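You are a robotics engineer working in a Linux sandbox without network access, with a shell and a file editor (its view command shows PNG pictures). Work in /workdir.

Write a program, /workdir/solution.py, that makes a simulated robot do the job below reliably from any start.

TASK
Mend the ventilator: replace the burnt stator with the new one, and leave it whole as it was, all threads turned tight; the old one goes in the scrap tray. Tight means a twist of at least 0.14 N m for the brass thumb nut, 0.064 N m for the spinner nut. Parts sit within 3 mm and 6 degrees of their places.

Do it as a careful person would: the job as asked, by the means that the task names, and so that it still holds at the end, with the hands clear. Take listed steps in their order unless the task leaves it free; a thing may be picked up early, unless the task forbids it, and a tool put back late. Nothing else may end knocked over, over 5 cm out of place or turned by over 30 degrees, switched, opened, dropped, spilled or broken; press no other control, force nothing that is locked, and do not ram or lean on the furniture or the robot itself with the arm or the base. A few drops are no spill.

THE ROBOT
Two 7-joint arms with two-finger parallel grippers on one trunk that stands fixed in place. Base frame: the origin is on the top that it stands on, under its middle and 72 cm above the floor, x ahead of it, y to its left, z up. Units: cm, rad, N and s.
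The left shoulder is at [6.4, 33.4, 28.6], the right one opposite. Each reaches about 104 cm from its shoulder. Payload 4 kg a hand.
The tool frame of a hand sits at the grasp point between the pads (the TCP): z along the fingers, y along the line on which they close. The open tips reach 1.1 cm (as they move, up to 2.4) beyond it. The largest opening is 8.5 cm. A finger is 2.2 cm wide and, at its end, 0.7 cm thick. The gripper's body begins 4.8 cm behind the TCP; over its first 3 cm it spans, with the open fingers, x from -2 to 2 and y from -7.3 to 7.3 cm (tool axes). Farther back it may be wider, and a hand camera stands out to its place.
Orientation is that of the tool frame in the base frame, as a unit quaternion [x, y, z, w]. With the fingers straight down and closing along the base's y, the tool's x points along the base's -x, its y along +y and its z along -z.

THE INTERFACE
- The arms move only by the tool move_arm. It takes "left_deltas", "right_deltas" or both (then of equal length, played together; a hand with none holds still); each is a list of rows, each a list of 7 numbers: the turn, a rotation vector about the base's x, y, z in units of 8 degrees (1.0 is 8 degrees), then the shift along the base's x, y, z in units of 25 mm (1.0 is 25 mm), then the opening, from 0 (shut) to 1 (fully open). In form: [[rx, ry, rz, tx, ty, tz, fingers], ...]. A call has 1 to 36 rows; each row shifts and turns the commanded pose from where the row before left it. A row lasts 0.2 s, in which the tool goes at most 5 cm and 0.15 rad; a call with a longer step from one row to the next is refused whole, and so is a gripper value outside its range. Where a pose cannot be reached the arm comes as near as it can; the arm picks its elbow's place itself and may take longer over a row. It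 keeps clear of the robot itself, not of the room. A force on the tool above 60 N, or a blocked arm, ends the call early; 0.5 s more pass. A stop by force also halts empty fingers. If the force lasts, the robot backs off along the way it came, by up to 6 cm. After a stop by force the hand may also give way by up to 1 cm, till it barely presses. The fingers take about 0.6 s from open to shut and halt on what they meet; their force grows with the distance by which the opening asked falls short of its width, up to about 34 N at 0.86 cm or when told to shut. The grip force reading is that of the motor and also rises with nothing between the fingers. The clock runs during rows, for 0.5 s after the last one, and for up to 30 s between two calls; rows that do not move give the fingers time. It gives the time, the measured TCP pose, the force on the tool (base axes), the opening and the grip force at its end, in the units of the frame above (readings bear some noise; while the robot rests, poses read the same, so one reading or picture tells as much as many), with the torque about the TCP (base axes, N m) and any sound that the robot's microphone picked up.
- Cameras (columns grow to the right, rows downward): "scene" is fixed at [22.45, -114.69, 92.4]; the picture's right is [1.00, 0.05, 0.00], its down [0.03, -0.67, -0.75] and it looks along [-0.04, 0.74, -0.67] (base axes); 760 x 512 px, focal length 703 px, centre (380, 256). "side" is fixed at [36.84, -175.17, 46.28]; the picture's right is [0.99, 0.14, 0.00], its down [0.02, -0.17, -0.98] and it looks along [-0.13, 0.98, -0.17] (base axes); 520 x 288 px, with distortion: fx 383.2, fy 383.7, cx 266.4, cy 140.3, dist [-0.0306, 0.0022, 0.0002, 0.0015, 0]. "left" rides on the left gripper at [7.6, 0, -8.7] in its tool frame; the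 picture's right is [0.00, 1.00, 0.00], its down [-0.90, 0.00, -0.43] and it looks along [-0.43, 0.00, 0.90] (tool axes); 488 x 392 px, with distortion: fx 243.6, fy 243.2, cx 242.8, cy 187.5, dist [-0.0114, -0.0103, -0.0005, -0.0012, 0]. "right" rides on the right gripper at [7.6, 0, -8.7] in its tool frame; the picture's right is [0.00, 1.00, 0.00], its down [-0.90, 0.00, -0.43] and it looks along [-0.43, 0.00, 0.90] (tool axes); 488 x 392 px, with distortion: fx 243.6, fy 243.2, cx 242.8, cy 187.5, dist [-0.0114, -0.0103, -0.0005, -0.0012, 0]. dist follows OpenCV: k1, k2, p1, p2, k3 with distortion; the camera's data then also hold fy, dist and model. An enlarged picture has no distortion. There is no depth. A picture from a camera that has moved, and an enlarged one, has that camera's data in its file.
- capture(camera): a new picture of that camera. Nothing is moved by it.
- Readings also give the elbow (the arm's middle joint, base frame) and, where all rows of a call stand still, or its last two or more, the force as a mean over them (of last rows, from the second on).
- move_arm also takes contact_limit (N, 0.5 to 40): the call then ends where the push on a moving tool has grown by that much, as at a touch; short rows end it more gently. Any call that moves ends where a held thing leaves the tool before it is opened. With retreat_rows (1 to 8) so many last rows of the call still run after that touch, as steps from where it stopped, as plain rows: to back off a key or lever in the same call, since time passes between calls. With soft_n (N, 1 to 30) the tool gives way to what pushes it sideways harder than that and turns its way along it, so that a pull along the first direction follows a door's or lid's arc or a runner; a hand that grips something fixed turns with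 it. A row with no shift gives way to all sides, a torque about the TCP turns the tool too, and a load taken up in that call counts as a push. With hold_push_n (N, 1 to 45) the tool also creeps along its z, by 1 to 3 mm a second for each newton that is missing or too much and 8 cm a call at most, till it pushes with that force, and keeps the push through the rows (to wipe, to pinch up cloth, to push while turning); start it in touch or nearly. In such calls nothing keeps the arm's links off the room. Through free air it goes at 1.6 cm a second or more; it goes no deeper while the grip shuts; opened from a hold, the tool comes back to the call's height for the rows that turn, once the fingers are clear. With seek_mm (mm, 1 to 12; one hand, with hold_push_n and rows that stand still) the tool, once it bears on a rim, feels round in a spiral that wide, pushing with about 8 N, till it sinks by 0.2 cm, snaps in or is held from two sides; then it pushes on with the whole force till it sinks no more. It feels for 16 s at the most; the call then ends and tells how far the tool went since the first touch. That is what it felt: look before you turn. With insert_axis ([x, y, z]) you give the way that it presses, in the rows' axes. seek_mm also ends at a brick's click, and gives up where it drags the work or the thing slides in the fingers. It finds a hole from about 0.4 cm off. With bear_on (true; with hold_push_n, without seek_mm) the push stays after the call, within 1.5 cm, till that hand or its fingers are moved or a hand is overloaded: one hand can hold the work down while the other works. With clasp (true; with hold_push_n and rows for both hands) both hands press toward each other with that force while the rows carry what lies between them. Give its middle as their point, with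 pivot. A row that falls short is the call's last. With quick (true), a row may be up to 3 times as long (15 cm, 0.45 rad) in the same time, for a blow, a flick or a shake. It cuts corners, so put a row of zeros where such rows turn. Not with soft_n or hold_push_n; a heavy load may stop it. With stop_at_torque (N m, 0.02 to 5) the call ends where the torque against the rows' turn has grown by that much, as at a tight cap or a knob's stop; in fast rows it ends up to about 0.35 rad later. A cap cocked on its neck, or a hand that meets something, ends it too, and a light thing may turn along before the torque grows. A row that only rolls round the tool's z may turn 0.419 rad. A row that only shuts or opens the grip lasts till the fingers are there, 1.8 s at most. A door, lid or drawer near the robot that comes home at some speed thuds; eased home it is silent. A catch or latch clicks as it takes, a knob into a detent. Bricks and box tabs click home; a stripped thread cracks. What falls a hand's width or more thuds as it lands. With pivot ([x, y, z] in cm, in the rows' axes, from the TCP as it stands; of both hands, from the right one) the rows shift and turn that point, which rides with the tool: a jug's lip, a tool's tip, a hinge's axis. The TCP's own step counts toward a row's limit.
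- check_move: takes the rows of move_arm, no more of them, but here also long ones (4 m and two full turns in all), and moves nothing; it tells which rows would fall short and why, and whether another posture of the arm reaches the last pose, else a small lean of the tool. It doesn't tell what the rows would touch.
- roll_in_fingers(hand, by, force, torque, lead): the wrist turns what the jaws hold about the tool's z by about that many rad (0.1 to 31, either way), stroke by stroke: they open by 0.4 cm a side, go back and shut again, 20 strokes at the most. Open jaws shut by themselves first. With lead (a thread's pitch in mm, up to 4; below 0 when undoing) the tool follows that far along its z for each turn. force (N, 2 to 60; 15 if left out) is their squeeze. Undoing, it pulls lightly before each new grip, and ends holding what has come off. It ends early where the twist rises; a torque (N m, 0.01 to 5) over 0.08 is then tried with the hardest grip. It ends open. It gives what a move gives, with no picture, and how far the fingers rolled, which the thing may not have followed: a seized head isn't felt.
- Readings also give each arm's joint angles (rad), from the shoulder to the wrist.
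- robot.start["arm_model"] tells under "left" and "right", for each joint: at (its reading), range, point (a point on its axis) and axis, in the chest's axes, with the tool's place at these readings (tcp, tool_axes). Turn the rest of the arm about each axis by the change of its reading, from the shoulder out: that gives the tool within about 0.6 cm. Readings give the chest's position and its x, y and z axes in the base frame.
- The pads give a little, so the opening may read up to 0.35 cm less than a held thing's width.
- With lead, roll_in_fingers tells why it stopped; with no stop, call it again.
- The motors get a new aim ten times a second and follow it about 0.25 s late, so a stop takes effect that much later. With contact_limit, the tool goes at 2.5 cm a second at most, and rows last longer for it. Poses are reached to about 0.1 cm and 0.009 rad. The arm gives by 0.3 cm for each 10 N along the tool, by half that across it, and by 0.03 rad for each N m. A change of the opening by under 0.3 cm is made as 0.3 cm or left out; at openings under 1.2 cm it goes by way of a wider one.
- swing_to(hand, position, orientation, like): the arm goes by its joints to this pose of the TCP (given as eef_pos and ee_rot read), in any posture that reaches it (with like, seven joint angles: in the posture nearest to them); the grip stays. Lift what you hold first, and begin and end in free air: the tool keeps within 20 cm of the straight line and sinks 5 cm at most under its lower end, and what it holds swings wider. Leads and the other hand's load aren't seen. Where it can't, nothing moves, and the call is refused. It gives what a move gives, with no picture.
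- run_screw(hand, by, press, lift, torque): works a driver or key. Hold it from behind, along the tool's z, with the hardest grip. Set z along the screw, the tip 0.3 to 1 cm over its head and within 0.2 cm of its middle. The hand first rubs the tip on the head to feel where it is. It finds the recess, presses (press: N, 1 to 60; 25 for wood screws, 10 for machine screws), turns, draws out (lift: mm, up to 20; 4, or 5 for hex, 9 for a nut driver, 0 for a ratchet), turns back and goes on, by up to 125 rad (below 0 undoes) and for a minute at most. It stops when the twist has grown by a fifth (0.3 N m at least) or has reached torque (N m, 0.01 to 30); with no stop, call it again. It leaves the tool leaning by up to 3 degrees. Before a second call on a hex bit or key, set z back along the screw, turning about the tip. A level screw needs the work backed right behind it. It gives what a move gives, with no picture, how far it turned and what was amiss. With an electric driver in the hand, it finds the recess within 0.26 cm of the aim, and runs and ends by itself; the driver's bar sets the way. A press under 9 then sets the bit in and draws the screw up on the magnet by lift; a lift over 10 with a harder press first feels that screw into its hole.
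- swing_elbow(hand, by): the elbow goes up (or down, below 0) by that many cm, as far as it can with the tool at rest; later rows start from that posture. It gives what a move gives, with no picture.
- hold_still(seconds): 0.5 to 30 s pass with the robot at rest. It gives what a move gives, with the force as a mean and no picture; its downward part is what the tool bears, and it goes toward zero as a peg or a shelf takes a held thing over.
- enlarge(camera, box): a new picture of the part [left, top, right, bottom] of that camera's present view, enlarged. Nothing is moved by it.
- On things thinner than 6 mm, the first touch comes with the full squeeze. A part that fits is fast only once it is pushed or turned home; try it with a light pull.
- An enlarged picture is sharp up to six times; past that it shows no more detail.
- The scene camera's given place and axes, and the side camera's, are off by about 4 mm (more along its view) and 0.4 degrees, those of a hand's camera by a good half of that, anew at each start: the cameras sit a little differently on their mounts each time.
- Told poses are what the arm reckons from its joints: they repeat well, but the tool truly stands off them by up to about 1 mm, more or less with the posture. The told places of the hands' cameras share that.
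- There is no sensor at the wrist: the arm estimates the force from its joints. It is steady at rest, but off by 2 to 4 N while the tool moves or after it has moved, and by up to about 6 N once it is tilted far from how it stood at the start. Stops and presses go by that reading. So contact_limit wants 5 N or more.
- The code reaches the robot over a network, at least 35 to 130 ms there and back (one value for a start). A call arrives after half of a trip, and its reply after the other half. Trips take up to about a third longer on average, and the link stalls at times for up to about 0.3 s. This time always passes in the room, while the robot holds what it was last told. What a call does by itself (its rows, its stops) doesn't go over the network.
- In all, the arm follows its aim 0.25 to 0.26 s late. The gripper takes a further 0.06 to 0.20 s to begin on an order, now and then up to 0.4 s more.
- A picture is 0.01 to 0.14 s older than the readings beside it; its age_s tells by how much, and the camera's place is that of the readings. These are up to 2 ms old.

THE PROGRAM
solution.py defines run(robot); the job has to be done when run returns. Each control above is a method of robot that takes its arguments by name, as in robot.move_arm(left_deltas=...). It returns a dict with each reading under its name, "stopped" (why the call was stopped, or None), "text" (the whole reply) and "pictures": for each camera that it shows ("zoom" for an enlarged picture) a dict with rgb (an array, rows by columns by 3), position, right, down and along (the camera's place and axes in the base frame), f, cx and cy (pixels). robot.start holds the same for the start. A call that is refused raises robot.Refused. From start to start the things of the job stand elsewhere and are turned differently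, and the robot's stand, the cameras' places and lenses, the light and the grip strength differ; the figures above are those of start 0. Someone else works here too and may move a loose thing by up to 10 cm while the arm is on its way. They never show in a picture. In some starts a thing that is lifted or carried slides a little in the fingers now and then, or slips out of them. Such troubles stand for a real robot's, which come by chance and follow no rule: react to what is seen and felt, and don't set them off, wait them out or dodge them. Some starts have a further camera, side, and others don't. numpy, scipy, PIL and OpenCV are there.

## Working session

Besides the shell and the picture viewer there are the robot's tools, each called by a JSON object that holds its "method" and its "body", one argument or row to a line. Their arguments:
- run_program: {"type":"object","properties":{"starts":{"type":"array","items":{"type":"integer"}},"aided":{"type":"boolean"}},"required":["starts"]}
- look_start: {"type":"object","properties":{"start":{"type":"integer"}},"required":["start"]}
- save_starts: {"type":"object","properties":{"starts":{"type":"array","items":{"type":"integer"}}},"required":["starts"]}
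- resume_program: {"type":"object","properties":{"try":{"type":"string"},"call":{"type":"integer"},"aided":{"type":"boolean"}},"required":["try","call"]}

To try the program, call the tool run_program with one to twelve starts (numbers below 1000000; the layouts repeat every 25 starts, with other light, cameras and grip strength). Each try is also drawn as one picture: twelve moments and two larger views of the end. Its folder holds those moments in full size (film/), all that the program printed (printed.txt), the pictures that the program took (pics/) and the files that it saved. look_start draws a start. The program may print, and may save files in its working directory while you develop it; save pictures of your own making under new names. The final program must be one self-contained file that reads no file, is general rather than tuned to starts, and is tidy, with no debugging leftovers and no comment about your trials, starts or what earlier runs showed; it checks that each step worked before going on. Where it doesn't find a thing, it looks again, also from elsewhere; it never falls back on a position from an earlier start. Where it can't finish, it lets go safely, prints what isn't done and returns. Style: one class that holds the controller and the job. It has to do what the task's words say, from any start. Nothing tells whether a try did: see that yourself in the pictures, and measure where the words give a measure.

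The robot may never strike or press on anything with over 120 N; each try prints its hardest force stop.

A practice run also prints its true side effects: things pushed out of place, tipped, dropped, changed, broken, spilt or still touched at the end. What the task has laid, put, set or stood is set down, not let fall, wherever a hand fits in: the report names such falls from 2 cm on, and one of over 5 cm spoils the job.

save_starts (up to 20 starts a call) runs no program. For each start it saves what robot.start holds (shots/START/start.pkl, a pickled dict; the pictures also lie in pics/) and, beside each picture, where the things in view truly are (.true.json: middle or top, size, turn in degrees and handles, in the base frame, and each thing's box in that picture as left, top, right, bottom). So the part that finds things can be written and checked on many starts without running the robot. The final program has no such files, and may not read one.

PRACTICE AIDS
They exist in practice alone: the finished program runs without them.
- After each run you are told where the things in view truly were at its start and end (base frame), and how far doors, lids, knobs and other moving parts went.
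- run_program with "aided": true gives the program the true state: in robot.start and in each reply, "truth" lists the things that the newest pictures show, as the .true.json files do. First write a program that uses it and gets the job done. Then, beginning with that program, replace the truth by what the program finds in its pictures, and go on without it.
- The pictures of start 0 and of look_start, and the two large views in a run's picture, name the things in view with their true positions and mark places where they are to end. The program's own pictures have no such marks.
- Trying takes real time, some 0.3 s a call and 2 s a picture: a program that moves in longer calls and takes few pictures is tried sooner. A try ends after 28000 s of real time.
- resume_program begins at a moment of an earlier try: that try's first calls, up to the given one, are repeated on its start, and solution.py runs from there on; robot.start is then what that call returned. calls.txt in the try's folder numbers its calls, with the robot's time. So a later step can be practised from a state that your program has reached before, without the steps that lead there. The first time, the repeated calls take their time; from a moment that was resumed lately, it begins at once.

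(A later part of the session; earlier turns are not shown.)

```bash
cd /workdir; cat src/40_see.py src/45_fit.py
```

```text
    # ------------------------------------------------------------------ pictures

    def view(self, picture, hand=None, mount=None):
        """A picture with its camera, corrected for how a hand's camera sits on its mount."""
        axes = Rotation.from_matrix(np.stack([picture["right"], picture["down"], picture["along"]], 1)).as_matrix()
        if mount is None:
            mount = self.arm[hand].mount if hand else np.zeros(6)
        return SimpleNamespace(
            picture=picture, hand=hand, rgb=picture["rgb"], eye=picture["position"] + axes @ mount[:3],
            axes=axes @ Rotation.from_rotvec(mount[3:], degrees=True).as_matrix(),
            f=np.array([picture["f"], picture.get("fy", picture["f"])]),
            centre=np.array([picture["cx"], picture["cy"]]) - 0.5, dist=picture.get("dist"), slopes={})

    @staticmethod
    def distort(view, flat):
        if view.dist is None:
            return flat
        k1, k2, p1, p2, k3 = view.dist
        x, y = np.moveaxis(np.clip(flat, -1.5, 1.5), -1, 0)
        r2 = x * x + y * y
        scale = 1 + r2 * (k1 + r2 * (k2 + r2 * k3))
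        return np.stack([x * scale + 2 * p1 * x * y + p2 * (r2 + 2 * x * x),
                         y * scale + 2 * p2 * x * y + p1 * (r2 + 2 * y * y)], -1)

    @classmethod
    def project(cls, view, points):
        local = (np.asarray(points, float) - view.eye) @ view.axes
        return view.centre + view.f * cls.distort(view, local[..., :2] / np.maximum(local[..., 2:], 1e-3))

    @classmethod
    def land(cls, view, pixels, height):
        """Where the rays through these pixels meet the level plane at a height."""
        flat = seen = (pixels - view.centre) / view.f
        for _ in range(5):
            flat = flat + seen - cls.distort(view, flat)
        rays = np.concatenate([flat, np.ones_like(flat[..., :1])], -1) @ view.axes.T
        return view.eye + rays * (height - view.eye[2]) / rays[..., 2:]

    @staticmethod
    def sample(image, pixels):
        """Values of an image at a two-dimensional array of pixels; zero outside it."""
        pixels = np.clip(pixels, -9, 9999).astype(np.float32)
        return cv2.remap(image, pixels[..., 0], pixels[..., 1], cv2.INTER_LINEAR)

    @staticmethod
    def grid(low, high, step, height=0.0):
        x, y = np.meshgrid(*(np.arange(a, b, step) for a, b in zip(low[:2], high[:2])), indexing="ij")
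        return np.stack([x, y, np.full_like(x, height, dtype=float)], -1)

    def pause(self, hand):
        """Let the arm come to rest."""
        self.now = self.robot.hold_still(seconds=0.5)
        self.check_hold(hand)

    def snap(self, hand):
        self.pause(hand)
        return self.view(self.robot.capture(camera=hand)["pictures"][hand], hand)

    def zoom(self, hand, middle, radius):
        """An enlarged picture of what lies within a radius of a point."""
        self.pause(hand)
        start = self.robot.start
        lens = self.view(start["pictures"][hand], hand)
        then = np.array(start[hand + "_eef_pos"]), Rotation.from_quat(start[hand + "_ee_rot"]).as_matrix()
        point = self.compose(then, self.compose(self.invert(self.pose(hand)), (middle, np.eye(3))))[0]
        size = np.array(lens.rgb.shape[1::-1])
        half = size * np.clip(radius * lens.f[0] / np.linalg.norm(point - lens.eye) / size[1], 1 / 12, 1 / 2)
        pixel = np.clip(self.project(lens, point), half, size - half)
        box = np.r_[pixel - half, pixel + half].round().astype(int).tolist()
        return self.view(self.robot.enlarge(camera=hand, box=box)["pictures"]["zoom"], hand)

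    @staticmethod
    def tints(view):
        """Per pixel: log ratios red over green and green over blue, and log brightness."""
        light = np.log(cv2.GaussianBlur(view.rgb.astype(np.float32), (0, 0), 1.0) + 8)
        return light[..., 0] - light[..., 1], light[..., 1] - light[..., 2], light.mean(2)

    def bench_mask(self, view):
        """The pixels that show the bare, yellow bench."""
        red, yellow, _ = self.tints(view)
        likely = (yellow > 0.38) & (red > -0.02) & (red < 0.32)
        if likely.mean() < 0.02:
            return np.zeros(red.shape, np.float32)
        near = (np.abs(red - np.median(red[likely])) < 0.065) & (np.abs(yellow - np.median(yellow[likely])) < 0.17)
        return ndimage.binary_opening(ndimage.binary_closing(near, iterations=2), iterations=2).astype(np.float32)

    def calibrate(self, hand, views):
        """Find the camera's true seat on the hand: all its pictures must agree on the bench's grain."""
        step = 0.14
        ground = self.grid(self.BENCH_LOW, self.BENCH_HIGH, step)
        plans, matches = [], []
        for view in views:
            pixels, light = self.project(view, ground), self.tints(view)[2]
            bare = self.sample(self.bench_mask(view), pixels) > 0.99
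            flat = self.sample(light, pixels)
            grain = np.clip(128 + 600 * (flat - cv2.GaussianBlur(flat, (0, 0), 5)), 0, 255).astype(np.uint8)
            close = np.linalg.norm(ground - view.eye, axis=2) < 1.5 * view.eye[2]
            plans.append((view, grain, ndimage.binary_erosion(bare & close, iterations=12)))
        for (one, grain, bare), (two, other_grain, other_bare) in combinations(plans, 2):
            marks = cv2.goodFeaturesToTrack(grain, 120, 0.03, 10, mask=(bare & other_bare).astype(np.uint8), blockSize=9)
            if marks is None:
                continue
            moved, _, _ = cv2.calcOpticalFlowPyrLK(grain, other_grain, marks, None, winSize=(19, 19), maxLevel=1)
            back, _, _ = cv2.calcOpticalFlowPyrLK(other_grain, grain, moved, None, winSize=(19, 19), maxLevel=1)
            good = np.linalg.norm(back - marks, axis=2)[:, 0] < 0.4
            spots = [ground[0, 0] + np.c_[found[good, 0, ::-1] * step, np.zeros(good.sum())] for found in (marks, moved)]
            matches.append([(view.picture, self.project(view, spot)) for view, spot in zip((one, two), spots)])

        def misfit(mount):
            ends = [[self.land(self.view(picture, mount=mount), pixels, 0.0) for picture, pixels in pair] for pair in matches]
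            return np.concatenate([((a - b)[:, :2] / 0.05).ravel() for a, b in ends] + [mount / 0.3])

        mount = self.arm[hand].mount
        for scale in (6.0, 1.0):
            mount = least_squares(misfit, mount, loss="cauchy", f_scale=scale).x
        self.arm[hand].mount = mount
        return int((np.abs(misfit(mount)[:-6]) < 2).sum() / 2)

    # ------------------------------------------------------------------ matching shapes to pictures

    @staticmethod
    @cache
    def rim(radius, half_x=0.0, half_y=0.0):
        """Evenly spaced points round a rounded rectangle, and the directions in which it runs there."""
        angles = np.radians(np.arange(2.5, 365, 5.0))
        path = np.exp(1j * angles) * radius + np.sign(np.cos(angles)) * half_x + 1j * np.sign(np.sin(angles)) * half_y
        run = np.r_[0.0, np.cumsum(np.abs(np.diff(path)))]
        at = np.linspace(0, run[-1], int(min(12 + 3 * run[-1], 64)), endpoint=False) + 0.01
        here, ahead = np.interp(at, run, path), np.interp(at + 0.01, run, path)
        return [np.c_[z.real, z.imag, np.zeros(len(z))] for z in (here, (ahead - here) / np.abs(ahead - here))]

    def contours(self, shape, pose, eye):
        """Points on the edges of a shape that an eye can see, with the edges' directions, in the shape's frame."""
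        eye, found, solids = pose[1].T @ (eye - pose[0]), [], []
        for x, y, radius, bottom, top, *halves in self.SHAPES[shape]:
            points, ways = self.rim(radius, *halves)
            points = points + [x, y, 0]
            slant = (ways[:, 1] * (eye[0] - points[:, 0]) - ways[:, 0] * (eye[1] - points[:, 1])) / np.linalg.norm(eye)
            facing, knurled = slant > 0, (slant > 0.7) & (shape in self.THREADS and radius > 1.0)
            if bottom is not None and top > bottom:
                solids.append(((x, y), halves or 0.0, radius, bottom, top))
                for level, open_to_eye in ((top, eye[2] > top), (bottom, eye[2] < bottom)):
                    found.append(np.hstack([points + level * self.UP, ways])[facing | open_to_eye])
                for corner in points[knurled | (facing != np.roll(facing, 1))]:
                    found += [[*corner[:2], level, *self.UP] for level in np.arange(bottom + 0.2, top, 0.25)]
            elif (eye[2] > top) == (bottom is not None):
                found.append(np.hstack([points + top * self.UP, ways]))
        if shape == "spinner":
            middle, radius = self.DOME[0] * self.UP, self.DOME[1]
            found[0] = found[0][((found[0][:, :3] - middle) * (eye - found[0][:, :3])).sum(1) > 0]
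            toward = Rotation.align_vectors(eye - middle, self.UP)[0].as_matrix()
            points, ways = self.rim(radius)
            points = middle + (points + self.UP * radius ** 2 / np.linalg.norm(eye - middle)) @ toward.T
            found.append(np.hstack([points, ways @ toward.T])[points[:, 2] > solids[0][-1]])
        found = np.vstack(found)
        rays = found[:, None, :3] + np.arange(0.2, 3.0, 0.3)[:, None] * eye / np.linalg.norm(eye)
        hidden = np.zeros(len(found), bool)
        for centre, halves, radius, bottom, top in solids if len(solids) > 1 else ():
            inside = np.linalg.norm(np.maximum(np.abs(rays[..., :2] - centre) - halves, 0), axis=2) < radius - 0.1
            hidden |= (inside & (rays[..., 2] > bottom + 0.05) & (rays[..., 2] < top - 0.05)).any(1)
        return found[~hidden].reshape(-1, 2, 3).transpose(1, 0, 2)

    @staticmethod
    def slopes(view, blur):
        """Per pixel: the products xx, xy and yy of the colour gradient, scaled so that clear edges peak near one."""
        if blur not in view.slopes:
            light = cv2.GaussianBlur(np.sqrt(view.rgb.astype(np.float32)), (0, 0), blur)
            light += 1.5 * (light - light.mean(2, keepdims=True))
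            x, y = cv2.Sobel(light, -1, 1, 0), cv2.Sobel(light, -1, 0, 1)
            products = np.stack([(x * x).sum(2), (x * y).sum(2), (y * y).sum(2)], -1)
            steep = np.sqrt(products[..., 0] + products[..., 2])
            peak = cv2.dilate(steep, np.ones((1 + 2 * int(1.5 * blur + 1),) * 2, np.uint8))
            view.slopes[blur] = products / (peak + 1.5 * np.median(steep) + 0.01)[..., None] ** 2
        return view.slopes[blur]

    def agreement(self, view, contours, places, turn, blur):
        """For each place: how well these contours lie on the picture's edges, blurred by so many cm; from 0 to 1."""
        blur *= view.f[0] / np.linalg.norm(view.eye - places.mean(0))
        slopes = self.slopes(view, 1.15 ** max(0, round(np.log(blur) / np.log(1.15))))
        points = places[:, None] + contours[0] @ turn.T
        pixels, middle = self.project(view, points), points[len(points) // 2]
        x, y = (self.project(view, middle + 0.02 * contours[1] @ turn.T) - pixels[len(points) // 2]).T
        xx, xy, yy = np.moveaxis(self.sample(slopes, pixels), -1, 0)
        along = np.maximum(xx * x * x + 2 * xy * x * y + yy * y * y, 0) / (x * x + y * y + 1e-12)
        return np.maximum(np.sqrt(np.maximum(xx + yy - along, 0)) - np.sqrt(along), 0).mean(1)

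    def extent(self, shape):
        """A shape's greatest radius, and the point on its axis about which it is turned while it is fitted."""
        radius = max(edge[2] + np.hypot(*edge[:2]) + max(edge[5:], default=0) for edge in self.SHAPES[shape])
        return radius, self.UP * (self.PARTS[shape].height / 2 if shape in self.PARTS else 0.0)

    def scan(self, views, shape, middle, turns, shifts, blur):
        """For each rotation of a shape the pose with the best of these shifts of its middle; the best first."""
        tries, pivot = [], self.extent(shape)[1]
        for turn in turns:
            place = middle - turn @ pivot
            contours = [self.contours(shape, (place, turn), view.eye) for view in views]
            scores = np.mean([self.agreement(view, edges, place + shifts, turn, blur) for view, edges in zip(views, contours)], axis=0)
            tries.append((self.merit(scores.max(), contours), (place + shifts[scores.argmax()], turn)))
        return [pose for _, pose in sorted(tries, key=lambda item: -item[0])]

    @staticmethod
    def merit(agreement, contours):
        """Of two poses that agree equally well, the one that explains more edges is the likelier."""
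        return (agreement - 0.15) * np.sqrt(sum(edges.shape[1] for edges in contours))

    def polish(self, views, shape, pose, moves, blurs):
        """The best pose nearby and its agreement; moves: the steps, as shift and rotation vector, that it may take."""
        def moved(change):
            turn = Rotation.from_rotvec(change @ moves[:, 3:]).as_matrix() @ pose[1]
            return pose[0] + change @ moves[:, :3] + (pose[1] - turn) @ pivot, turn

        def misfit(change):
            place, turn = moved(change)
            return -np.mean([self.agreement(view, edges, place[None], turn, blur) for view, edges in zip(views, contours)])

        pivot = self.extent(shape)[1]
        options = dict(xatol=0.02, fatol=1e-3, initial_simplex=0.6 * np.eye(len(moves) + 1, len(moves), -1))
        for blur in blurs:
            contours = [self.contours(shape, pose, view.eye) for view in views]
            result = minimize(misfit, np.zeros(len(moves)), method="Nelder-Mead", options=options)
            pose = moved(result.x)
        return pose, -result.fun

    def fit(self, views, shape, pose, spans, frame=np.eye(3)):
        """The pose near a given one in which a shape fits the pictures best, and how well it does.

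        spans: how far it may lie off along the x, y and z of frame, in yaw and in pitch.
        """
        spans, (radius, pivot) = np.r_[spans, np.zeros(5 - len(spans))], self.extent(shape)
        pixel = min(np.linalg.norm(view.eye - pose[0]) / view.f[0] for view in views)
        step = max(2.5 * pixel, spans[:3].max() / 20)
        steps = step * np.array([1, 1, 3, 1.5 / radius, 3 / radius])
        counts = np.r_[spans[:3], np.radians(spans[3:])] // steps
        ranges = [np.arange(-count, count + 1) * unit for count, unit in zip(counts, steps)]
        turns = [Rotation.from_rotvec(frame @ [0, pitch, yaw]).as_matrix() @ pose[1] for yaw, pitch in product(*ranges[3:])]
        shifts = np.array(list(product(*ranges[:3]))) @ frame.T
        best = self.scan(views, shape, pose[0] + pose[1] @ pivot, turns, shifts, 0.7 * step)[0]
        moves = np.kron(np.eye(2), frame.T)[[0, 1, 2, 5, 4]] * steps[:, None]
        return self.polish(views, shape, best, moves[spans > 0], (0.7 * step, 1.3 * pixel))

    def fit_freely(self, views, kind, middle):
        """The pose of a part that lies anyhow with its middle near a point, and how well it fits the pictures."""
        part, radius = self.PARTS[kind], self.extent(kind)[0]
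        step, turns = 0.17 * radius, []
        rolls = np.arange(0, part.period, 15.0) if kind in ("stator", "shell") else [0.0]
        for tilt in np.arange(0, part.tilts + 1, 15.0):
            sides = np.linspace(0, 360, max(1, round(24 * np.sin(np.radians(tilt)))), endpoint=False)
            turns += [Rotation.from_euler("ZYZ", (side, tilt, roll), degrees=True).as_matrix() for side, roll in product(sides, rolls)]
        reach = np.arange(-5, 6) if kind == "impeller" else np.arange(-3, 4)
        shifts = np.array(list(product(reach, reach, 2.5 * np.arange(-3, 4)))) * step
        fits, pixel = [], np.linalg.norm(views[0].eye - middle) / views[0].f[0]
        for pose in self.scan(views, kind, middle, turns, shifts, 0.6 * step):
            if all(pose[1][:, 2] @ other[1][:, 2] < 0.9 for other, _ in fits):
                moves = np.kron(np.diag([step, step / radius]), pose[1].T)[:5 if len(rolls) == 1 else 6]
                fits.append(self.polish(views, kind, pose, moves, (0.6 * step, 0.3 * step, 1.3 * pixel)))
                if len(fits) == 6:
                    break
        return max(fits, key=lambda fit: self.merit(fit[1], [self.contours(kind, fit[0], view.eye) for view in views]))
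```

```bash
cd /workdir; cat src/47_find.py src/50_survey.py
```

```text
    # ------------------------------------------------------------------ recognising things

    def looks(self, name):
        return self.LOOKS.get(name) or self.LOOKS[self.kind(name)]

    def coloured(self, view, name):
        """The pixels that have a thing's colour."""
        looks, (red, yellow, light) = self.looks(name), self.tints(view)
        fits = (np.abs(np.dstack([red, yellow]) - self.arm[view.hand].tint - looks.tint) < looks.leeway).all(2)
        return (fits & (looks.shade * (light - 4.55) >= -0.15)).astype(np.float32)

    def share(self, view, name, pose):
        """How much of a thing at this pose shows its colour, or a glint."""
        looks = self.looks(name)
        points = [self.heading(angle) * radius + self.UP * looks.level
                  for angle in range(0, 360, 15) for radius in np.linspace(*looks.ring, 5)[1:]]
        shown = np.maximum(self.coloured(view, name), view.rgb[..., :2].min(2) > 245)
        return self.sample(shown, self.project(view, [pose[0] + points @ pose[1].T])).mean()

    def blobs(self, views, name, heights):
        """Places at these heights where the pictures have a thing's colour in its size, with a rating, the best first."""
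        looks = self.looks(name)
        step, shown = looks.beyond / 12, [self.coloured(view, name) for view in views]
        radii = np.hypot(*np.mgrid[-16:17, -16:17]) * step
        on, off = (radii >= looks.ring[0]) & (radii <= looks.ring[1]), np.abs(radii / step - 14) < 2
        eye = np.mean([view.eye for view in views], axis=0)
        low, high = np.maximum(self.BENCH_LOW, eye[:2] - 1.4 * eye[2]), np.minimum(self.BENCH_HIGH, eye[:2] + 1.4 * eye[2])
        levels, ratings = [self.grid(low, high, step, height) for height in heights], []
        for places in levels:
            seen = np.mean([self.sample(mask, self.project(view, places)) for view, mask in zip(views, shown)], axis=0)
            rating = cv2.GaussianBlur(cv2.filter2D(seen.astype(np.float32), -1, on / on.sum() - off / off.sum()), (0, 0), 1.5)
            ratings.append(rating * (np.linalg.norm(places - eye, axis=2) < 1.7 * (eye[2] - places[..., 2])))
        level, rating = np.argmax(ratings, axis=0), np.max(ratings, axis=0)
        peaks = np.argwhere((rating > 0.2) & (rating == ndimage.maximum_filter(rating, 19)))
        return sorted(((rating[i, j], levels[level[i, j]][i, j].tolist()) for i, j in peaks), reverse=True)

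    def blade_yaw(self, views, place, near, sector=(0, 360)):
        """The impeller's yaw, as the one of its three likenesses that is nearest to a given yaw."""
        angles = np.arange(*sector, 2.0)
        rings = [[place + radius * self.heading(angle) + 1.2 * self.UP for angle in angles] for radius in (4, 5, 6, 7)]
        teal = sum(self.sample(self.coloured(view, "impeller"), self.project(view, rings)).sum(0) for view in views)
        blade = np.degrees(np.angle(teal @ np.exp(3j * np.radians(angles)))) / 3
        return near + self.wrap(blade - 96.4 - near, 120)

    def tray_view(self, view):
        """The picture reduced to tray and bench, so that nothing in front of them adds an edge."""
        red = self.coloured(view, "tray")
        nearest = ndimage.distance_transform_edt(red + self.bench_mask(view) == 0, return_indices=True)[1]
        return self.view(dict(view.picture, rgb=np.dstack([50 + 100 * red[tuple(nearest)]] * 3)), view.hand)

    def tray_as_booked(self, view):
        """Whether the picture has the tray's colour, and no bench, inside its booked rim, and none of that colour round it."""
        place, turn = self.things["tray"]
        points = self.grid((-10.5, -10.5), (11, 11), 0.5, 2.5)
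        pixels, out = self.project(view, place + points @ turn.T), np.abs(points[..., :2]).max(2)
        red, bench = self.sample(self.coloured(view, "tray"), pixels), self.sample(self.bench_mask(view), pixels)
        return red[out < 6.2].mean() > 0.08 and bench[out < 6.2].mean() < 0.015 and red[out > 8.2].mean() < 0.015

    def recognise(self, view, name, pose, reach, twist):
        """The pose of a thing that a close look shows near the given one, or None."""
        kind = self.kind(name)
        spans = (reach, reach, 0, twist if kind in ("stator", "shell", "tray") else 0)
        found, agreement = self.fit([self.tray_view(view) if kind == "tray" else view], kind, pose, spans)
        sure = self.looks(name).sure
        if agreement > sure and (self.share(view, name, found) > 0.15 or name in self.built and agreement > 1.25 * sure):
            return found
        return None

    def inspect(self, hand, name, pose=None):
        """Take a close look at a thing where it is booked, or roughly at a pose, and book it. Returns whether it is there."""
        looks, rough = self.looks(name), pose is not None
        pose = pose or self.things[name]
        view = self.zoom(hand, pose[0] + self.UP * (3.0 if name == "impeller" else looks.level), looks.field)
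        twist = (90 if name == "shell" else 45) if rough else 10
        found = self.recognise(view, name, pose, min(0.4 * looks.field + 0.2, 3.0), twist)
        if found is None:
            return False
        self.things[name] = found
        self.built.discard(name)
        if name in self.seats and np.linalg.norm(found[0] - self.entry(name)) < 0.9:
            self.built.add(name)
        if name == "impeller" or name == "spinner" and name in self.built:
            place, yaw = self.things["impeller"][0], self.yaw(self.things["impeller"])
            self.things["impeller"] = place, self.spin(self.blade_yaw([self.snap(hand)], place, yaw))
        return True

    def support(self, place):
        """The height of the surface at a place: the base's top, the tray's floor or the bench."""
        for name, halves, height in (("base", (6.5, 7.5), self.BASE_TOP), ("tray", (6.2, 6.2), self.TRAY_FLOOR)):
            if name in self.things and (np.abs((place - self.things[name][0]) @ self.things[name][1])[:2] < halves).all():
                return height
        return 0.0

    def sight(self, view, name):
        """Take a close look at whatever may be a thing in the picture just taken. Returns whether it is found."""
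        guesses = []
        for height in (0.0,) if name == "tray" else (0.0, self.TRAY_FLOOR, self.BASE_TOP):
            guesses += [(rating, np.array(place)) for rating, place in self.blobs(view, name, height)
                        if name == "tray" or self.support(np.array(place)) == height]
        others = [pose[0] for other, pose in self.things.items() if other != name and self.kind(other) == self.kind(name)]
        guesses = [place for _, place in sorted(guesses, key=lambda guess: -guess[0])
                   if self.on_bench(place) and all(np.linalg.norm(place - other) > 1.5 for other in others)]
        turn = self.things[name][1] if name in self.things else np.eye(3)
        return any(self.inspect(view.hand, name, (place, turn)) for place in guesses[:4])

    def inspect_held(self, hand):
        """See how the part sits in the fingers. Returns whether it is still held as it was taken."""
        held = self.arm[hand].held
        kind, looks, pose = self.kind(held.name), self.looks(held.name), self.compose(self.pose(hand), held.pose)
        view = self.zoom(hand, pose[0] + self.UP * 0.7 * self.part(held.name).height, looks.field - 0.5)
        frame, twist = self.spin(self.hand_yaw(hand)), 4 if kind in ("stator", "shell") else 0
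        found, agreement = self.fit([view], kind, pose, (0.9, 0.15, 0.9, twist, 0 if kind == "spinner" else 12), frame)
        if agreement < looks.sure:
            return False
        sunk, tilt = pose[0][2] - found[0][2], np.degrees(Rotation.from_matrix(found[1] @ pose[1].T).as_rotvec() @ frame[:, 1])
        if abs(sunk) < 0.3 and abs(tilt) < 3.0:
            found, tilt = self.fit([view], kind, pose, (0.9, 0.15, 0, twist), frame)[0], 0.0
        held.pose = self.compose(self.invert(self.pose(hand)), found)
        return sunk < 0.6 and abs(tilt) < 4.0

    def inspect_seat(self, hand, name):
        """Measure the studs or the shaft that a part is to go on."""
        kind, (place, turn) = self.kind(name), self.seats[name]
        shape, height, field = {"stator": ("studs", 7.0, 6.4), "shell": ("studs", 7.0, 6.4), "nut": ("stud", 8.5, 2.2),
                                "spinner": ("impeller", 13.8, 3.0)}.get(kind, ("shaft", 13.0, 2.2))
        view = self.zoom(hand, np.r_[place[:2], height], field)
        pose = np.r_[place[:2], self.part("impeller").seat if shape == "impeller" else 0.0], turn
        found, agreement = self.fit([view], shape, pose, (0.5, 0.5, 0, 4 if shape == "studs" else 0))
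        if agreement > 0.3:
            self.seats[name] = np.r_[found[0][:2], place[2]], found[1]

    # ------------------------------------------------------------------ finding things

    def lookouts(self, hand, place, height, count):
        """Reachable poses that look down on a place from different sides, in the order of the wrist's turn."""
        for lean in (0, -25, 25):
            yaws = np.arange(0, 360, 20.0)
            turns = self.tool(yaws, lean)
            places = np.r_[place[:2], 0.0] - height * turns[:, :, 2]
            usable = self.ease(hand, places, turns, self.FULL_GAP) > -3.0
            if usable.sum() >= 3:
                order = np.argsort(self.postures(hand, places[usable], turns[usable])[0][:, 6])
                picks = order[np.unique(np.linspace(0, len(order) - 1, count).round().astype(int))]
                return list(zip(places[usable][picks], turns[usable][picks]))
        return []

    def tour(self, hand, poses):
        """Go to those of the poses that the hand can get to, and give a picture at each."""
        self.rest(self.other(hand))
        for pose in poses:
            try:
                self.travel(hand, pose, self.FULL_GAP)
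            except self.Blocked:
                continue
            yield self.snap(hand)

    def overlooks(self, hand):
        """Poses that together show this hand's half of the bench."""
        side = self.arm[hand].side
        return [(np.array([x, y * side, 36.0]), self.tool(yaw * side, lean))
                for x, y, yaw, lean in ((24, 52, 75, -20), (34, 42, 20, 0), (26, 16, -25, 0), (22, -8, -50, -15))]

    def chart(self, views):
        """Note the bare bench; whatever else stands on it and is not known becomes an obstacle."""
        bare = np.zeros_like(self.bare)
        for view in views:
            close = np.linalg.norm(self.cells - view.eye, axis=2) < 2.0 * view.eye[2]
            bare |= close & (self.sample(self.bench_mask(view), self.project(view, self.cells)) > 0.99)
        pieces = ndimage.label(ndimage.binary_opening(bare, iterations=2))[0]
        self.bare = pieces == np.argmax(np.bincount(pieces[pieces > 0], minlength=2))
        self.columns = np.zeros((0, 4))
        self.bounds = np.percentile(self.cells[self.bare][:, 1], (0.5, 99.5)) + [-25.0, 25.0]
        self.front = np.percentile(np.where(self.bare, self.cells[..., 0], -99).max(0), 70)
        known = self.distances(self.cells.reshape(-1, 3)).reshape(self.bare.shape) < 2.0
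        bench = ndimage.binary_closing(self.bare | known, iterations=2) | self.bare
        depth = ndimage.distance_transform_edt(~bench) * self.CELL
        behind = np.maximum.accumulate(self.bare[::-1], axis=0)[::-1]
        solid = (behind & (depth > 0.9) & (depth < 12))[::5, ::5]
        self.columns = np.c_[self.cells[::5, ::5][solid][:, :2], np.full(solid.sum(), 1.8),
                             np.minimum(30.0, 4.0 + 2.5 * depth[::5, ::5][solid])]

    def on_bench(self, place):
        return place[0] < self.front + 1.0

    def distances(self, places, skip=()):
        """How far these places lie from the nearest thing that stands on the bench."""
        columns = np.vstack([self.obstacles(skip), np.r_[self.MAST[0, :2], 8.0, 0.0]])
        return np.concatenate([(np.linalg.norm(chunk[:, None, :2] - columns[:, :2], axis=2) - columns[:, 2]).min(1)
                               for chunk in np.array_split(places, 1 + len(places) // 3000)])

    def clearing(self, hand):
        """A place with much bare bench round it, over which the hand can turn freely."""
        share = ndimage.uniform_filter(self.bare.astype(float), 41)[::8, ::8].ravel()
        places, yaws = self.cells[::8, ::8].reshape(-1, 3)[share > 0.45], np.arange(0, 360, 60.0)
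        ease = self.ease(hand, np.repeat(places + 14.0 * self.UP, len(yaws), axis=0),
                         self.tool(np.tile(yaws, len(places))), self.FULL_GAP)
        free = (ease.reshape(len(places), -1) > -2.0).mean(1)
        return places[np.argmax(free + share[share > 0.45] - np.linalg.norm(places - self.things["base"][0], axis=1) / 120)]

    def survey(self):
        """Look the bench over, calibrate the hands' cameras and find the ventilator, the new stator and the tray."""
        for hand in sorted(self.HANDS, key=lambda hand: -abs(self.arm[hand].aim[0][1])):
            self.raise_elbow(hand)
            self.rest(hand)
        views = []

        def gather(hand, poses):
            for view in self.tour(hand, poses):
                views.append(view)
                bench = [np.dstack(self.tints(own)[:2])[self.bench_mask(own) > 0] for own in views if own.hand == hand]
                self.arm[hand].tint = np.median(np.vstack(bench + [self.arm[hand].tint]), axis=0)
                for name in {"tray", "new stator"} - set(self.things):
                    self.sight(view, name)

        for hand in self.HANDS:
            gather(hand, self.overlooks(hand))
        fans = [blob for view in views for blob in self.blobs(view, "impeller", self.part("impeller").seat)]
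        if not fans:
            raise RuntimeError("the ventilator is nowhere to be seen")
        fan = np.array(max(fans)[1]) * [1, 1, 0]
        self.place_fan((fan, np.eye(3)), 0.0)
        self.helper, self.worker = sorted(self.HANDS, key=lambda hand: np.linalg.norm(self.arm[hand].points[0] - fan))
        first = len(views)
        gather(self.worker, self.lookouts(self.worker, fan, 28.0, 4))
        close = slice(first, len(views))
        self.chart(views)
        for hand in (self.helper, self.worker):
            gather(hand, self.lookouts(hand, self.clearing(hand), 14.0, 3))
            if self.calibrate(hand, [view for view in views if view.hand == hand]) < 40:
                raise RuntimeError("the %s hand's camera shows too little of the bench" % hand)
        views = [self.view(view.picture, view.hand) for view in views]
        base, agreement = self.fit(views[close] or views, "base", (fan, np.eye(3)), (2.5, 2.5, 0, 90))
        if agreement < 0.18:
            raise RuntimeError("the ventilator's base cannot be made out")
        self.place_fan(base, self.blade_yaw(views[close] or views, base[0] + self.UP * self.part("impeller").seat, 0.0))
        for name in {"tray", "new stator"} - set(self.things):
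            self.search(name)
        self.chart(views)

    def search(self, name):
        """Look for a thing: round about where it was expected, then all over the bench."""
        expected = self.things[name][0] if name in self.things else self.things["base"][0]
        places = self.cells[20::40, 10::40][self.bare[20::40, 10::40]]
        places = places[np.argsort(np.linalg.norm(places - expected, axis=1))]
        for place in [expected, *places]:
            for hand in sorted(self.HANDS, key=lambda hand: np.linalg.norm(self.arm[hand].points[0] - place) < 22.0
                               or self.arm[hand].side * place[1] < -25.0):
                poses = self.lookouts(hand, place, 22.0, 3 if place is expected else 2)
                if any(self.sight(view, name) for view in self.tour(hand, poses)):
                    return
                if poses and place is not expected:
                    break
        raise RuntimeError("the %s is nowhere to be seen" % name)

    def find(self, hand, name):
        """Make sure of a thing's pose, from where the hand is if it can. Returns whether the thing was as booked."""
        if self.inspect(hand, name):
            return True
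        if not self.sight(self.snap(hand), name):
            self.search(name)
        return False

    def recover(self, name):
        """Draw the hands back from a part that has slipped, and find it."""
        self.things[name][0][2] = 0.0
        for hand, arm in self.arm.items():
            if arm.aim[0][2] < 24.0:
                self.shift(hand, 5.0 * self.UP, stride=1.5)
        self.search(name)

    def place_fan(self, base, blades):
        """Book the ventilator's parts as built in, given the pose of its base and the yaw of its blades."""
        self.things.update(base=base, rotor=base)
        for name in ("burnt stator", "new stator", "shell", *self.STUDS, "collar", "impeller", "spinner"):
            offset = self.STUDS.get(name, np.zeros(3))
            self.seats[name] = self.compose(base, (offset + self.UP * self.part(name).seat, self.spin(self.bearing(offset))))
        self.seats["impeller"], self.blades_at_first = (self.seats["impeller"][0], self.spin(blades)), blades
        self.built = set(self.seats) - {"new stator"}
        self.things.update({name: (self.seats[name][0].copy(), self.seats[name][1]) for name in self.built})
```

```bash
cd /workdir; cat src/60_handle.py
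```

```text
    # ------------------------------------------------------------------ choosing grips and places

    def motor(self):
        """The names of all that is on the base now."""
        return {"base", "rotor"} | self.built

    def opening(self, name):
        return min(self.FULL_GAP, self.part(name).width + 1.4)

    def grip_pose(self, name, place, yaw, lean):
        """The tool pose that grips an upright part at a place; arrays of places and yaws give arrays."""
        part, turn, slant = self.part(name), self.tool(yaw, lean), np.radians(abs(lean))
        beyond = (part.hold - part.floor - 1.1 * np.sin(slant)) / np.cos(slant)
        return place + self.UP * part.hold + turn[..., 2] * (beyond - self.tip(part.width)), turn

    def backed(self, pose):
        """The pose from which the camera shows what lies between the fingers at the given one."""
        return pose[0] + 7.0 * self.UP - 4.0 * pose[1][..., 2], pose[1]

    def grip_ease(self, name, hand, lean, places, yaws, at_motor=False):
        """The ease of each grip, with its approach."""
        pose = self.grip_pose(name, np.broadcast_to(places, (len(yaws), 3)), yaws, lean)
        skip = {name} | (self.motor() if at_motor else set())
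        ease = self.ease(hand, *pose, self.opening(name), skip)
        lift = self.CLEAR - self.part(name).seat if at_motor else 4.5
        for others in (self.backed(pose)[0], pose[0] + lift * self.UP):
            usable = np.isfinite(ease)
            ease[usable] = np.minimum(ease[usable], self.ease(hand, others[usable], pose[1][usable], self.opening(name), skip))
        if at_motor:
            twist = yaws - self.yaw(self.seats[name])
            if self.kind(name) == "nut":
                ease[np.abs(self.wrap(twist, 180)) > 16] = -np.inf
            elif name == "shell":
                ease -= np.abs(self.wrap(twist - 45, 180)) / 15
        return ease

    def grips(self, name, hand, lean):
        """The tool yaws with which this hand could take the part where it is, and their ease."""
        yaws = self.yaw(self.things[name]) + np.arange(0, 360, {"stator": 90.0, "shell": 15.0}.get(self.kind(name), 30.0))
        ease = self.grip_ease(name, hand, lean, self.things[name][0], yaws, name in self.built)
        return yaws[np.isfinite(ease)], ease[np.isfinite(ease)]

    def ways(self, name, at_motor=True):
        """Hands and leans for handling a part, the preferred ones first."""
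        hands = (self.helper, self.worker) if self.kind(name) == "stator" else (self.worker, self.helper)
        leans = self.part(name).leans + (() if at_motor else (0, -22, 20, -47, 35))
        return [(hand, lean) for lean in dict.fromkeys(leans) for hand in hands]

    def spots(self, name):
        """Free places on the bench for a part, the best first."""
        edge = ndimage.distance_transform_edt(ndimage.binary_closing(self.bare, iterations=3)) * self.CELL
        front = self.front - self.cells[..., 0]
        usable = (edge > 1.5) & (front > 2.2 + self.part(name).width / 2)
        places, front = self.cells[::3, ::3][usable[::3, ::3]], front[::3, ::3][usable[::3, ::3]]
        spare = self.distances(places, {name}) - self.part(name).radius
        if "new stator" in set(self.things) - self.built - {name}:
            spare = np.minimum(spare, np.linalg.norm(places - self.things["new stator"][0], axis=1) - 7.0 - self.part(name).radius)
        cost = (0.1 * np.linalg.norm(places - self.things["base"][0], axis=1)
                + 0.7 * np.maximum(4.0 - spare, 0) + 0.25 * np.maximum(9.0 - front, 0))
        order = np.argsort(cost)
        return places[order][spare[order] > 0.8]

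    def landing(self, name, hand, lean, from_yaw, onward=None):
        """The best free place and tool yaw for setting a part down, or None; onward rates them further."""
        spots = self.spots(name)
        for least, chunk in product((-2.5, -5.0), np.array_split(spots, 1 + len(spots) // 12)):
            places, yaws = np.repeat(chunk, 12, axis=0), np.tile(from_yaw + np.arange(-180, 180, 30.0), len(chunk))
            ease = self.grip_ease(name, hand, lean, places, yaws) - np.abs(yaws - from_yaw) / 150
            usable = np.flatnonzero(ease > least)
            if onward and len(usable):
                usable = usable[onward(places[usable], yaws[usable])]
            if len(usable):
                best = usable[np.argmax(ease[usable])]
                return places[best], yaws[best]
        return None

    def plan_parking(self, name, onward=None):
        """A grip, as hand, lean and yaw, and a place with a yaw for moving a part to the bench."""
        for hand, lean in self.ways(name, name in self.built):
            yaws, ease = self.grips(name, hand, lean)
            landing = self.landing(name, hand, lean, yaws[np.argmax(ease)], onward) if len(yaws) else None
            if landing:
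                return (hand, lean, yaws[np.argmax(ease)]), landing
        raise RuntimeError("no hand can move the %s to a free place" % name)

    def plan_carry(self, name, goal, ways, at_motor):
        """A grip, and the goal with a tool yaw, for carrying a part to a pose; None if there is none."""
        turns = self.yaw(goal) - self.yaw(self.things[name]) + np.arange(0, 360, self.part(name).period)
        for hand, lean in ways:
            yaws, ease = self.grips(name, hand, lean)
            if len(yaws):
                ends = yaws[:, None] + turns
                distinct, index = np.unique(np.round(ends % 360, 3), return_inverse=True)
                ease = (ease[:, None] - np.abs(self.wrap(turns)) / 150
                        + self.grip_ease(name, hand, lean, goal[0], distinct, at_motor)[index.reshape(ends.shape)])
                best = np.unravel_index(np.argmax(ease), ease.shape)
                if np.isfinite(ease[best]):
                    return (hand, lean, yaws[best[0]]), (goal[0], ends[best])
        return None

    def onward(self, name):
        """A test of places and yaws on the bench: can a grip that suits the motor take the part from there?"""
        turns = np.arange(0, 360, 90.0)
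        ways = [way for way in self.ways(name)
                if np.isfinite(self.grip_ease(name, *way, self.seats[name][0], self.yaw(self.seats[name]) + turns, True)).any()]
        return lambda places, yaws: np.any([self.grip_ease(name, *way, places, yaws + turn) > -2.5
                                            for way in ways for turn in turns], axis=0)

    # ------------------------------------------------------------------ handling parts

    def reach_for(self, name, hand, lean, yaw):
        """Look at a part and put the open fingers round it. Returns False when it has to be planned anew."""
        self.rest(self.other(hand))
        expected = self.things[name]
        self.travel(hand, self.backed(self.grip_pose(name, expected[0], yaw, lean)), self.opening(name))
        if not self.find(hand, name):
            return False
        turned = self.wrap(self.yaw(self.things[name]) - self.yaw(expected))
        if np.linalg.norm(self.things[name][0] - expected[0]) > 0.9 or abs(turned) > 8:
            return False
        pose, start = self.grip_pose(name, self.things[name][0], yaw + turned, lean), self.arm[hand].aim
        back = self.backed(pose)[0] - pose[0]
        near = pose[0] + 0.6 * back, pose[1]
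        if not self.reaches(hand, [near, pose]):
            self.arm[hand].barred.append(pose)
        elif self.glide(hand, near) and self.glide(hand, pose, stride=0.5, contact_limit=9):
            self.settle(hand, pose)
            return True
        self.glide(hand, start, stride=2.0)
        return False

    def take(self, name, hand, lean, yaw):
        """Grip a part and lift it clear. Returns whether the hand has it."""
        if not self.reach_for(name, hand, lean, yaw):
            return False
        arm, part = self.arm[hand], self.part(name)
        if abs(self.grip(hand, part.width - 1.2) - part.width + 0.05) > 0.25:
            self.grip(hand, self.opening(name))
            self.glide(hand, self.backed(arm.aim), stride=2.0)
            return False
        thing = self.things.pop(name)
        place, turn = self.compose(self.invert(self.pose(hand)), thing)
        arm.held = SimpleNamespace(name=name, lean=lean, pose=(place * [1, 0, 1], turn),
                                   twist=self.hand_yaw(hand) - self.yaw(thing))
        if name in self.built:
            self.built.remove(name)
            if name == "impeller":
                self.seats[name] = self.seats[name][0], thing[1] @ self.spin(0.6 * self.KEY_PLAY)
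            fit = self.STUD_TOP + 0.3 if self.kind(name) in ("stator", "nut") else self.SHAFT_TOP + 0.3
            self.shift(hand, self.UP * (fit - thing[0][2]), stride=0.35)
            self.shift(hand, self.UP * (self.CLEAR - fit), stride=1.5)
        else:
            self.shift(hand, self.UP * 4.0, stride=1.0)
        return True

    def carrying(self, hand, place, yaw):
        """The tool pose that holds the part upright at a place, with about this tool yaw."""
        held = self.arm[hand].held
        return self.compose((place, self.spin(yaw - held.twist)), self.invert(held.pose))

    def held_height(self, hand):
        return self.compose(self.pose(hand), self.arm[hand].held.pose)[0][2]

    def let_go(self, hand):
        """Open the fingers round a part that stands, back away and return its name."""
        name = self.arm[hand].held.name
        self.release(hand)
        self.grip(hand, self.opening(name))
        self.glide(hand, self.backed(self.arm[hand].aim), stride=1.5)
        return name

    def set_down(self, hand, place, yaw):
        """Lower the held part onto a free place. Returns False, still holding it, if something is in the way."""
        hover = self.carrying(hand, place + 4.5 * self.UP, yaw)
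        if np.linalg.norm(hover[0] - self.arm[hand].aim[0]) > 1.0:
            self.travel(hand, hover)
        self.inspect_held(hand)
        self.glide(hand, self.carrying(hand, place + 3.5 * self.UP, yaw), stride=1.0, contact_limit=9)
        for _ in range(2):
            self.glide(hand, self.carrying(hand, place - 0.5 * self.UP, yaw), stride=0.4, contact_limit=6)
            if self.held_height(hand) < place[2] + 0.9:
                name = self.let_go(hand)
                self.things[name][0][2] = place[2]
                return True
            self.shift(hand, 0.5 * self.UP)
        self.shift(hand, 4.0 * self.UP, stride=1.5)
        return False

    def put_aside(self, hand, landing=None):
        """Stand the held part on the bench and see that it is there."""
        arm = self.arm[hand]
        name = arm.held.name
        for _ in range(4):
            landing = landing or self.landing(name, hand, arm.held.lean, self.hand_yaw(hand))
            if landing is None:
                break
            if self.set_down(hand, *landing):
                self.find(hand, name)
                return
            self.columns = np.vstack([self.columns, (*landing[0][:2], 2.0 + self.part(name).radius, 4.5)])
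            landing = None
        raise RuntimeError("there is no free place for the %s" % name)

    def insert(self, hand, yaw):
        """Lower the held part onto its seat, feeling round for the holes. Returns whether it went home."""
        arm = self.arm[hand]
        name, seat = arm.held.name, self.entry(arm.held.name)
        self.travel(hand, self.carrying(hand, np.r_[seat[:2], self.CLEAR], yaw))
        if not self.inspect_held(hand):
            return False
        height = {"stator": self.STUD_TOP - 0.6, "nut": self.STUD_TOP + 0.4}.get(self.kind(name), self.SHAFT_TOP + 0.4)
        self.glide(hand, self.carrying(hand, np.r_[seat[:2], self.CLEAR], yaw), stride=1.0)
        for count, (offset, turn) in enumerate(self.probes(name)):
            if count % 4 == 1 and not self.inspect_held(hand):
                break
            pose = self.carrying(hand, np.r_[seat[:2], height] + offset, yaw + turn)
            self.glide(hand, pose, stride=1.0, contact_limit=12)
            self.settle(hand, pose)
            self.shift(hand, self.UP * (seat[2] - 0.35 - height), stride=0.3, contact_limit=6)
            if self.held_height(hand) < seat[2] + 0.22:
                self.built.add(self.let_go(hand))
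                self.things[name][0][2] = seat[2]
                return True
            height = self.held_height(hand) + 0.35
            self.shift(hand, 0.35 * self.UP)
        else:
            if name == "impeller":
                self.seats[name] = self.seats[name][0], self.seats[name][1] @ self.spin(120.0)
        self.shift(hand, self.UP * (self.CLEAR - height), stride=0.5)
        return False

    def entry(self, name):
        """Where a part comes to rest when it is lowered onto its seat; a nut rests on its thread's start."""
        thread = self.THREADS.get(self.kind(name))
        return self.seats[name][0] + self.UP * (thread.turns * thread.pitch if thread else 0.0)

    def probes(self, name):
        """Small shifts and turns to try, one after the other, while a part does not go down."""
        turns = {"shell": (1.5, -1.5), "stator": (1.5, -1.5), "impeller": (20, -20, 45, -45)}.get(self.kind(name), ())
        ring = [(0.13 * self.heading(angle), 0.0) for angle in (0, 180, 60, 240, 120, 300)]
        return [(np.zeros(3), turn) for turn in (0.0, 0.0, *turns)] + ring
```

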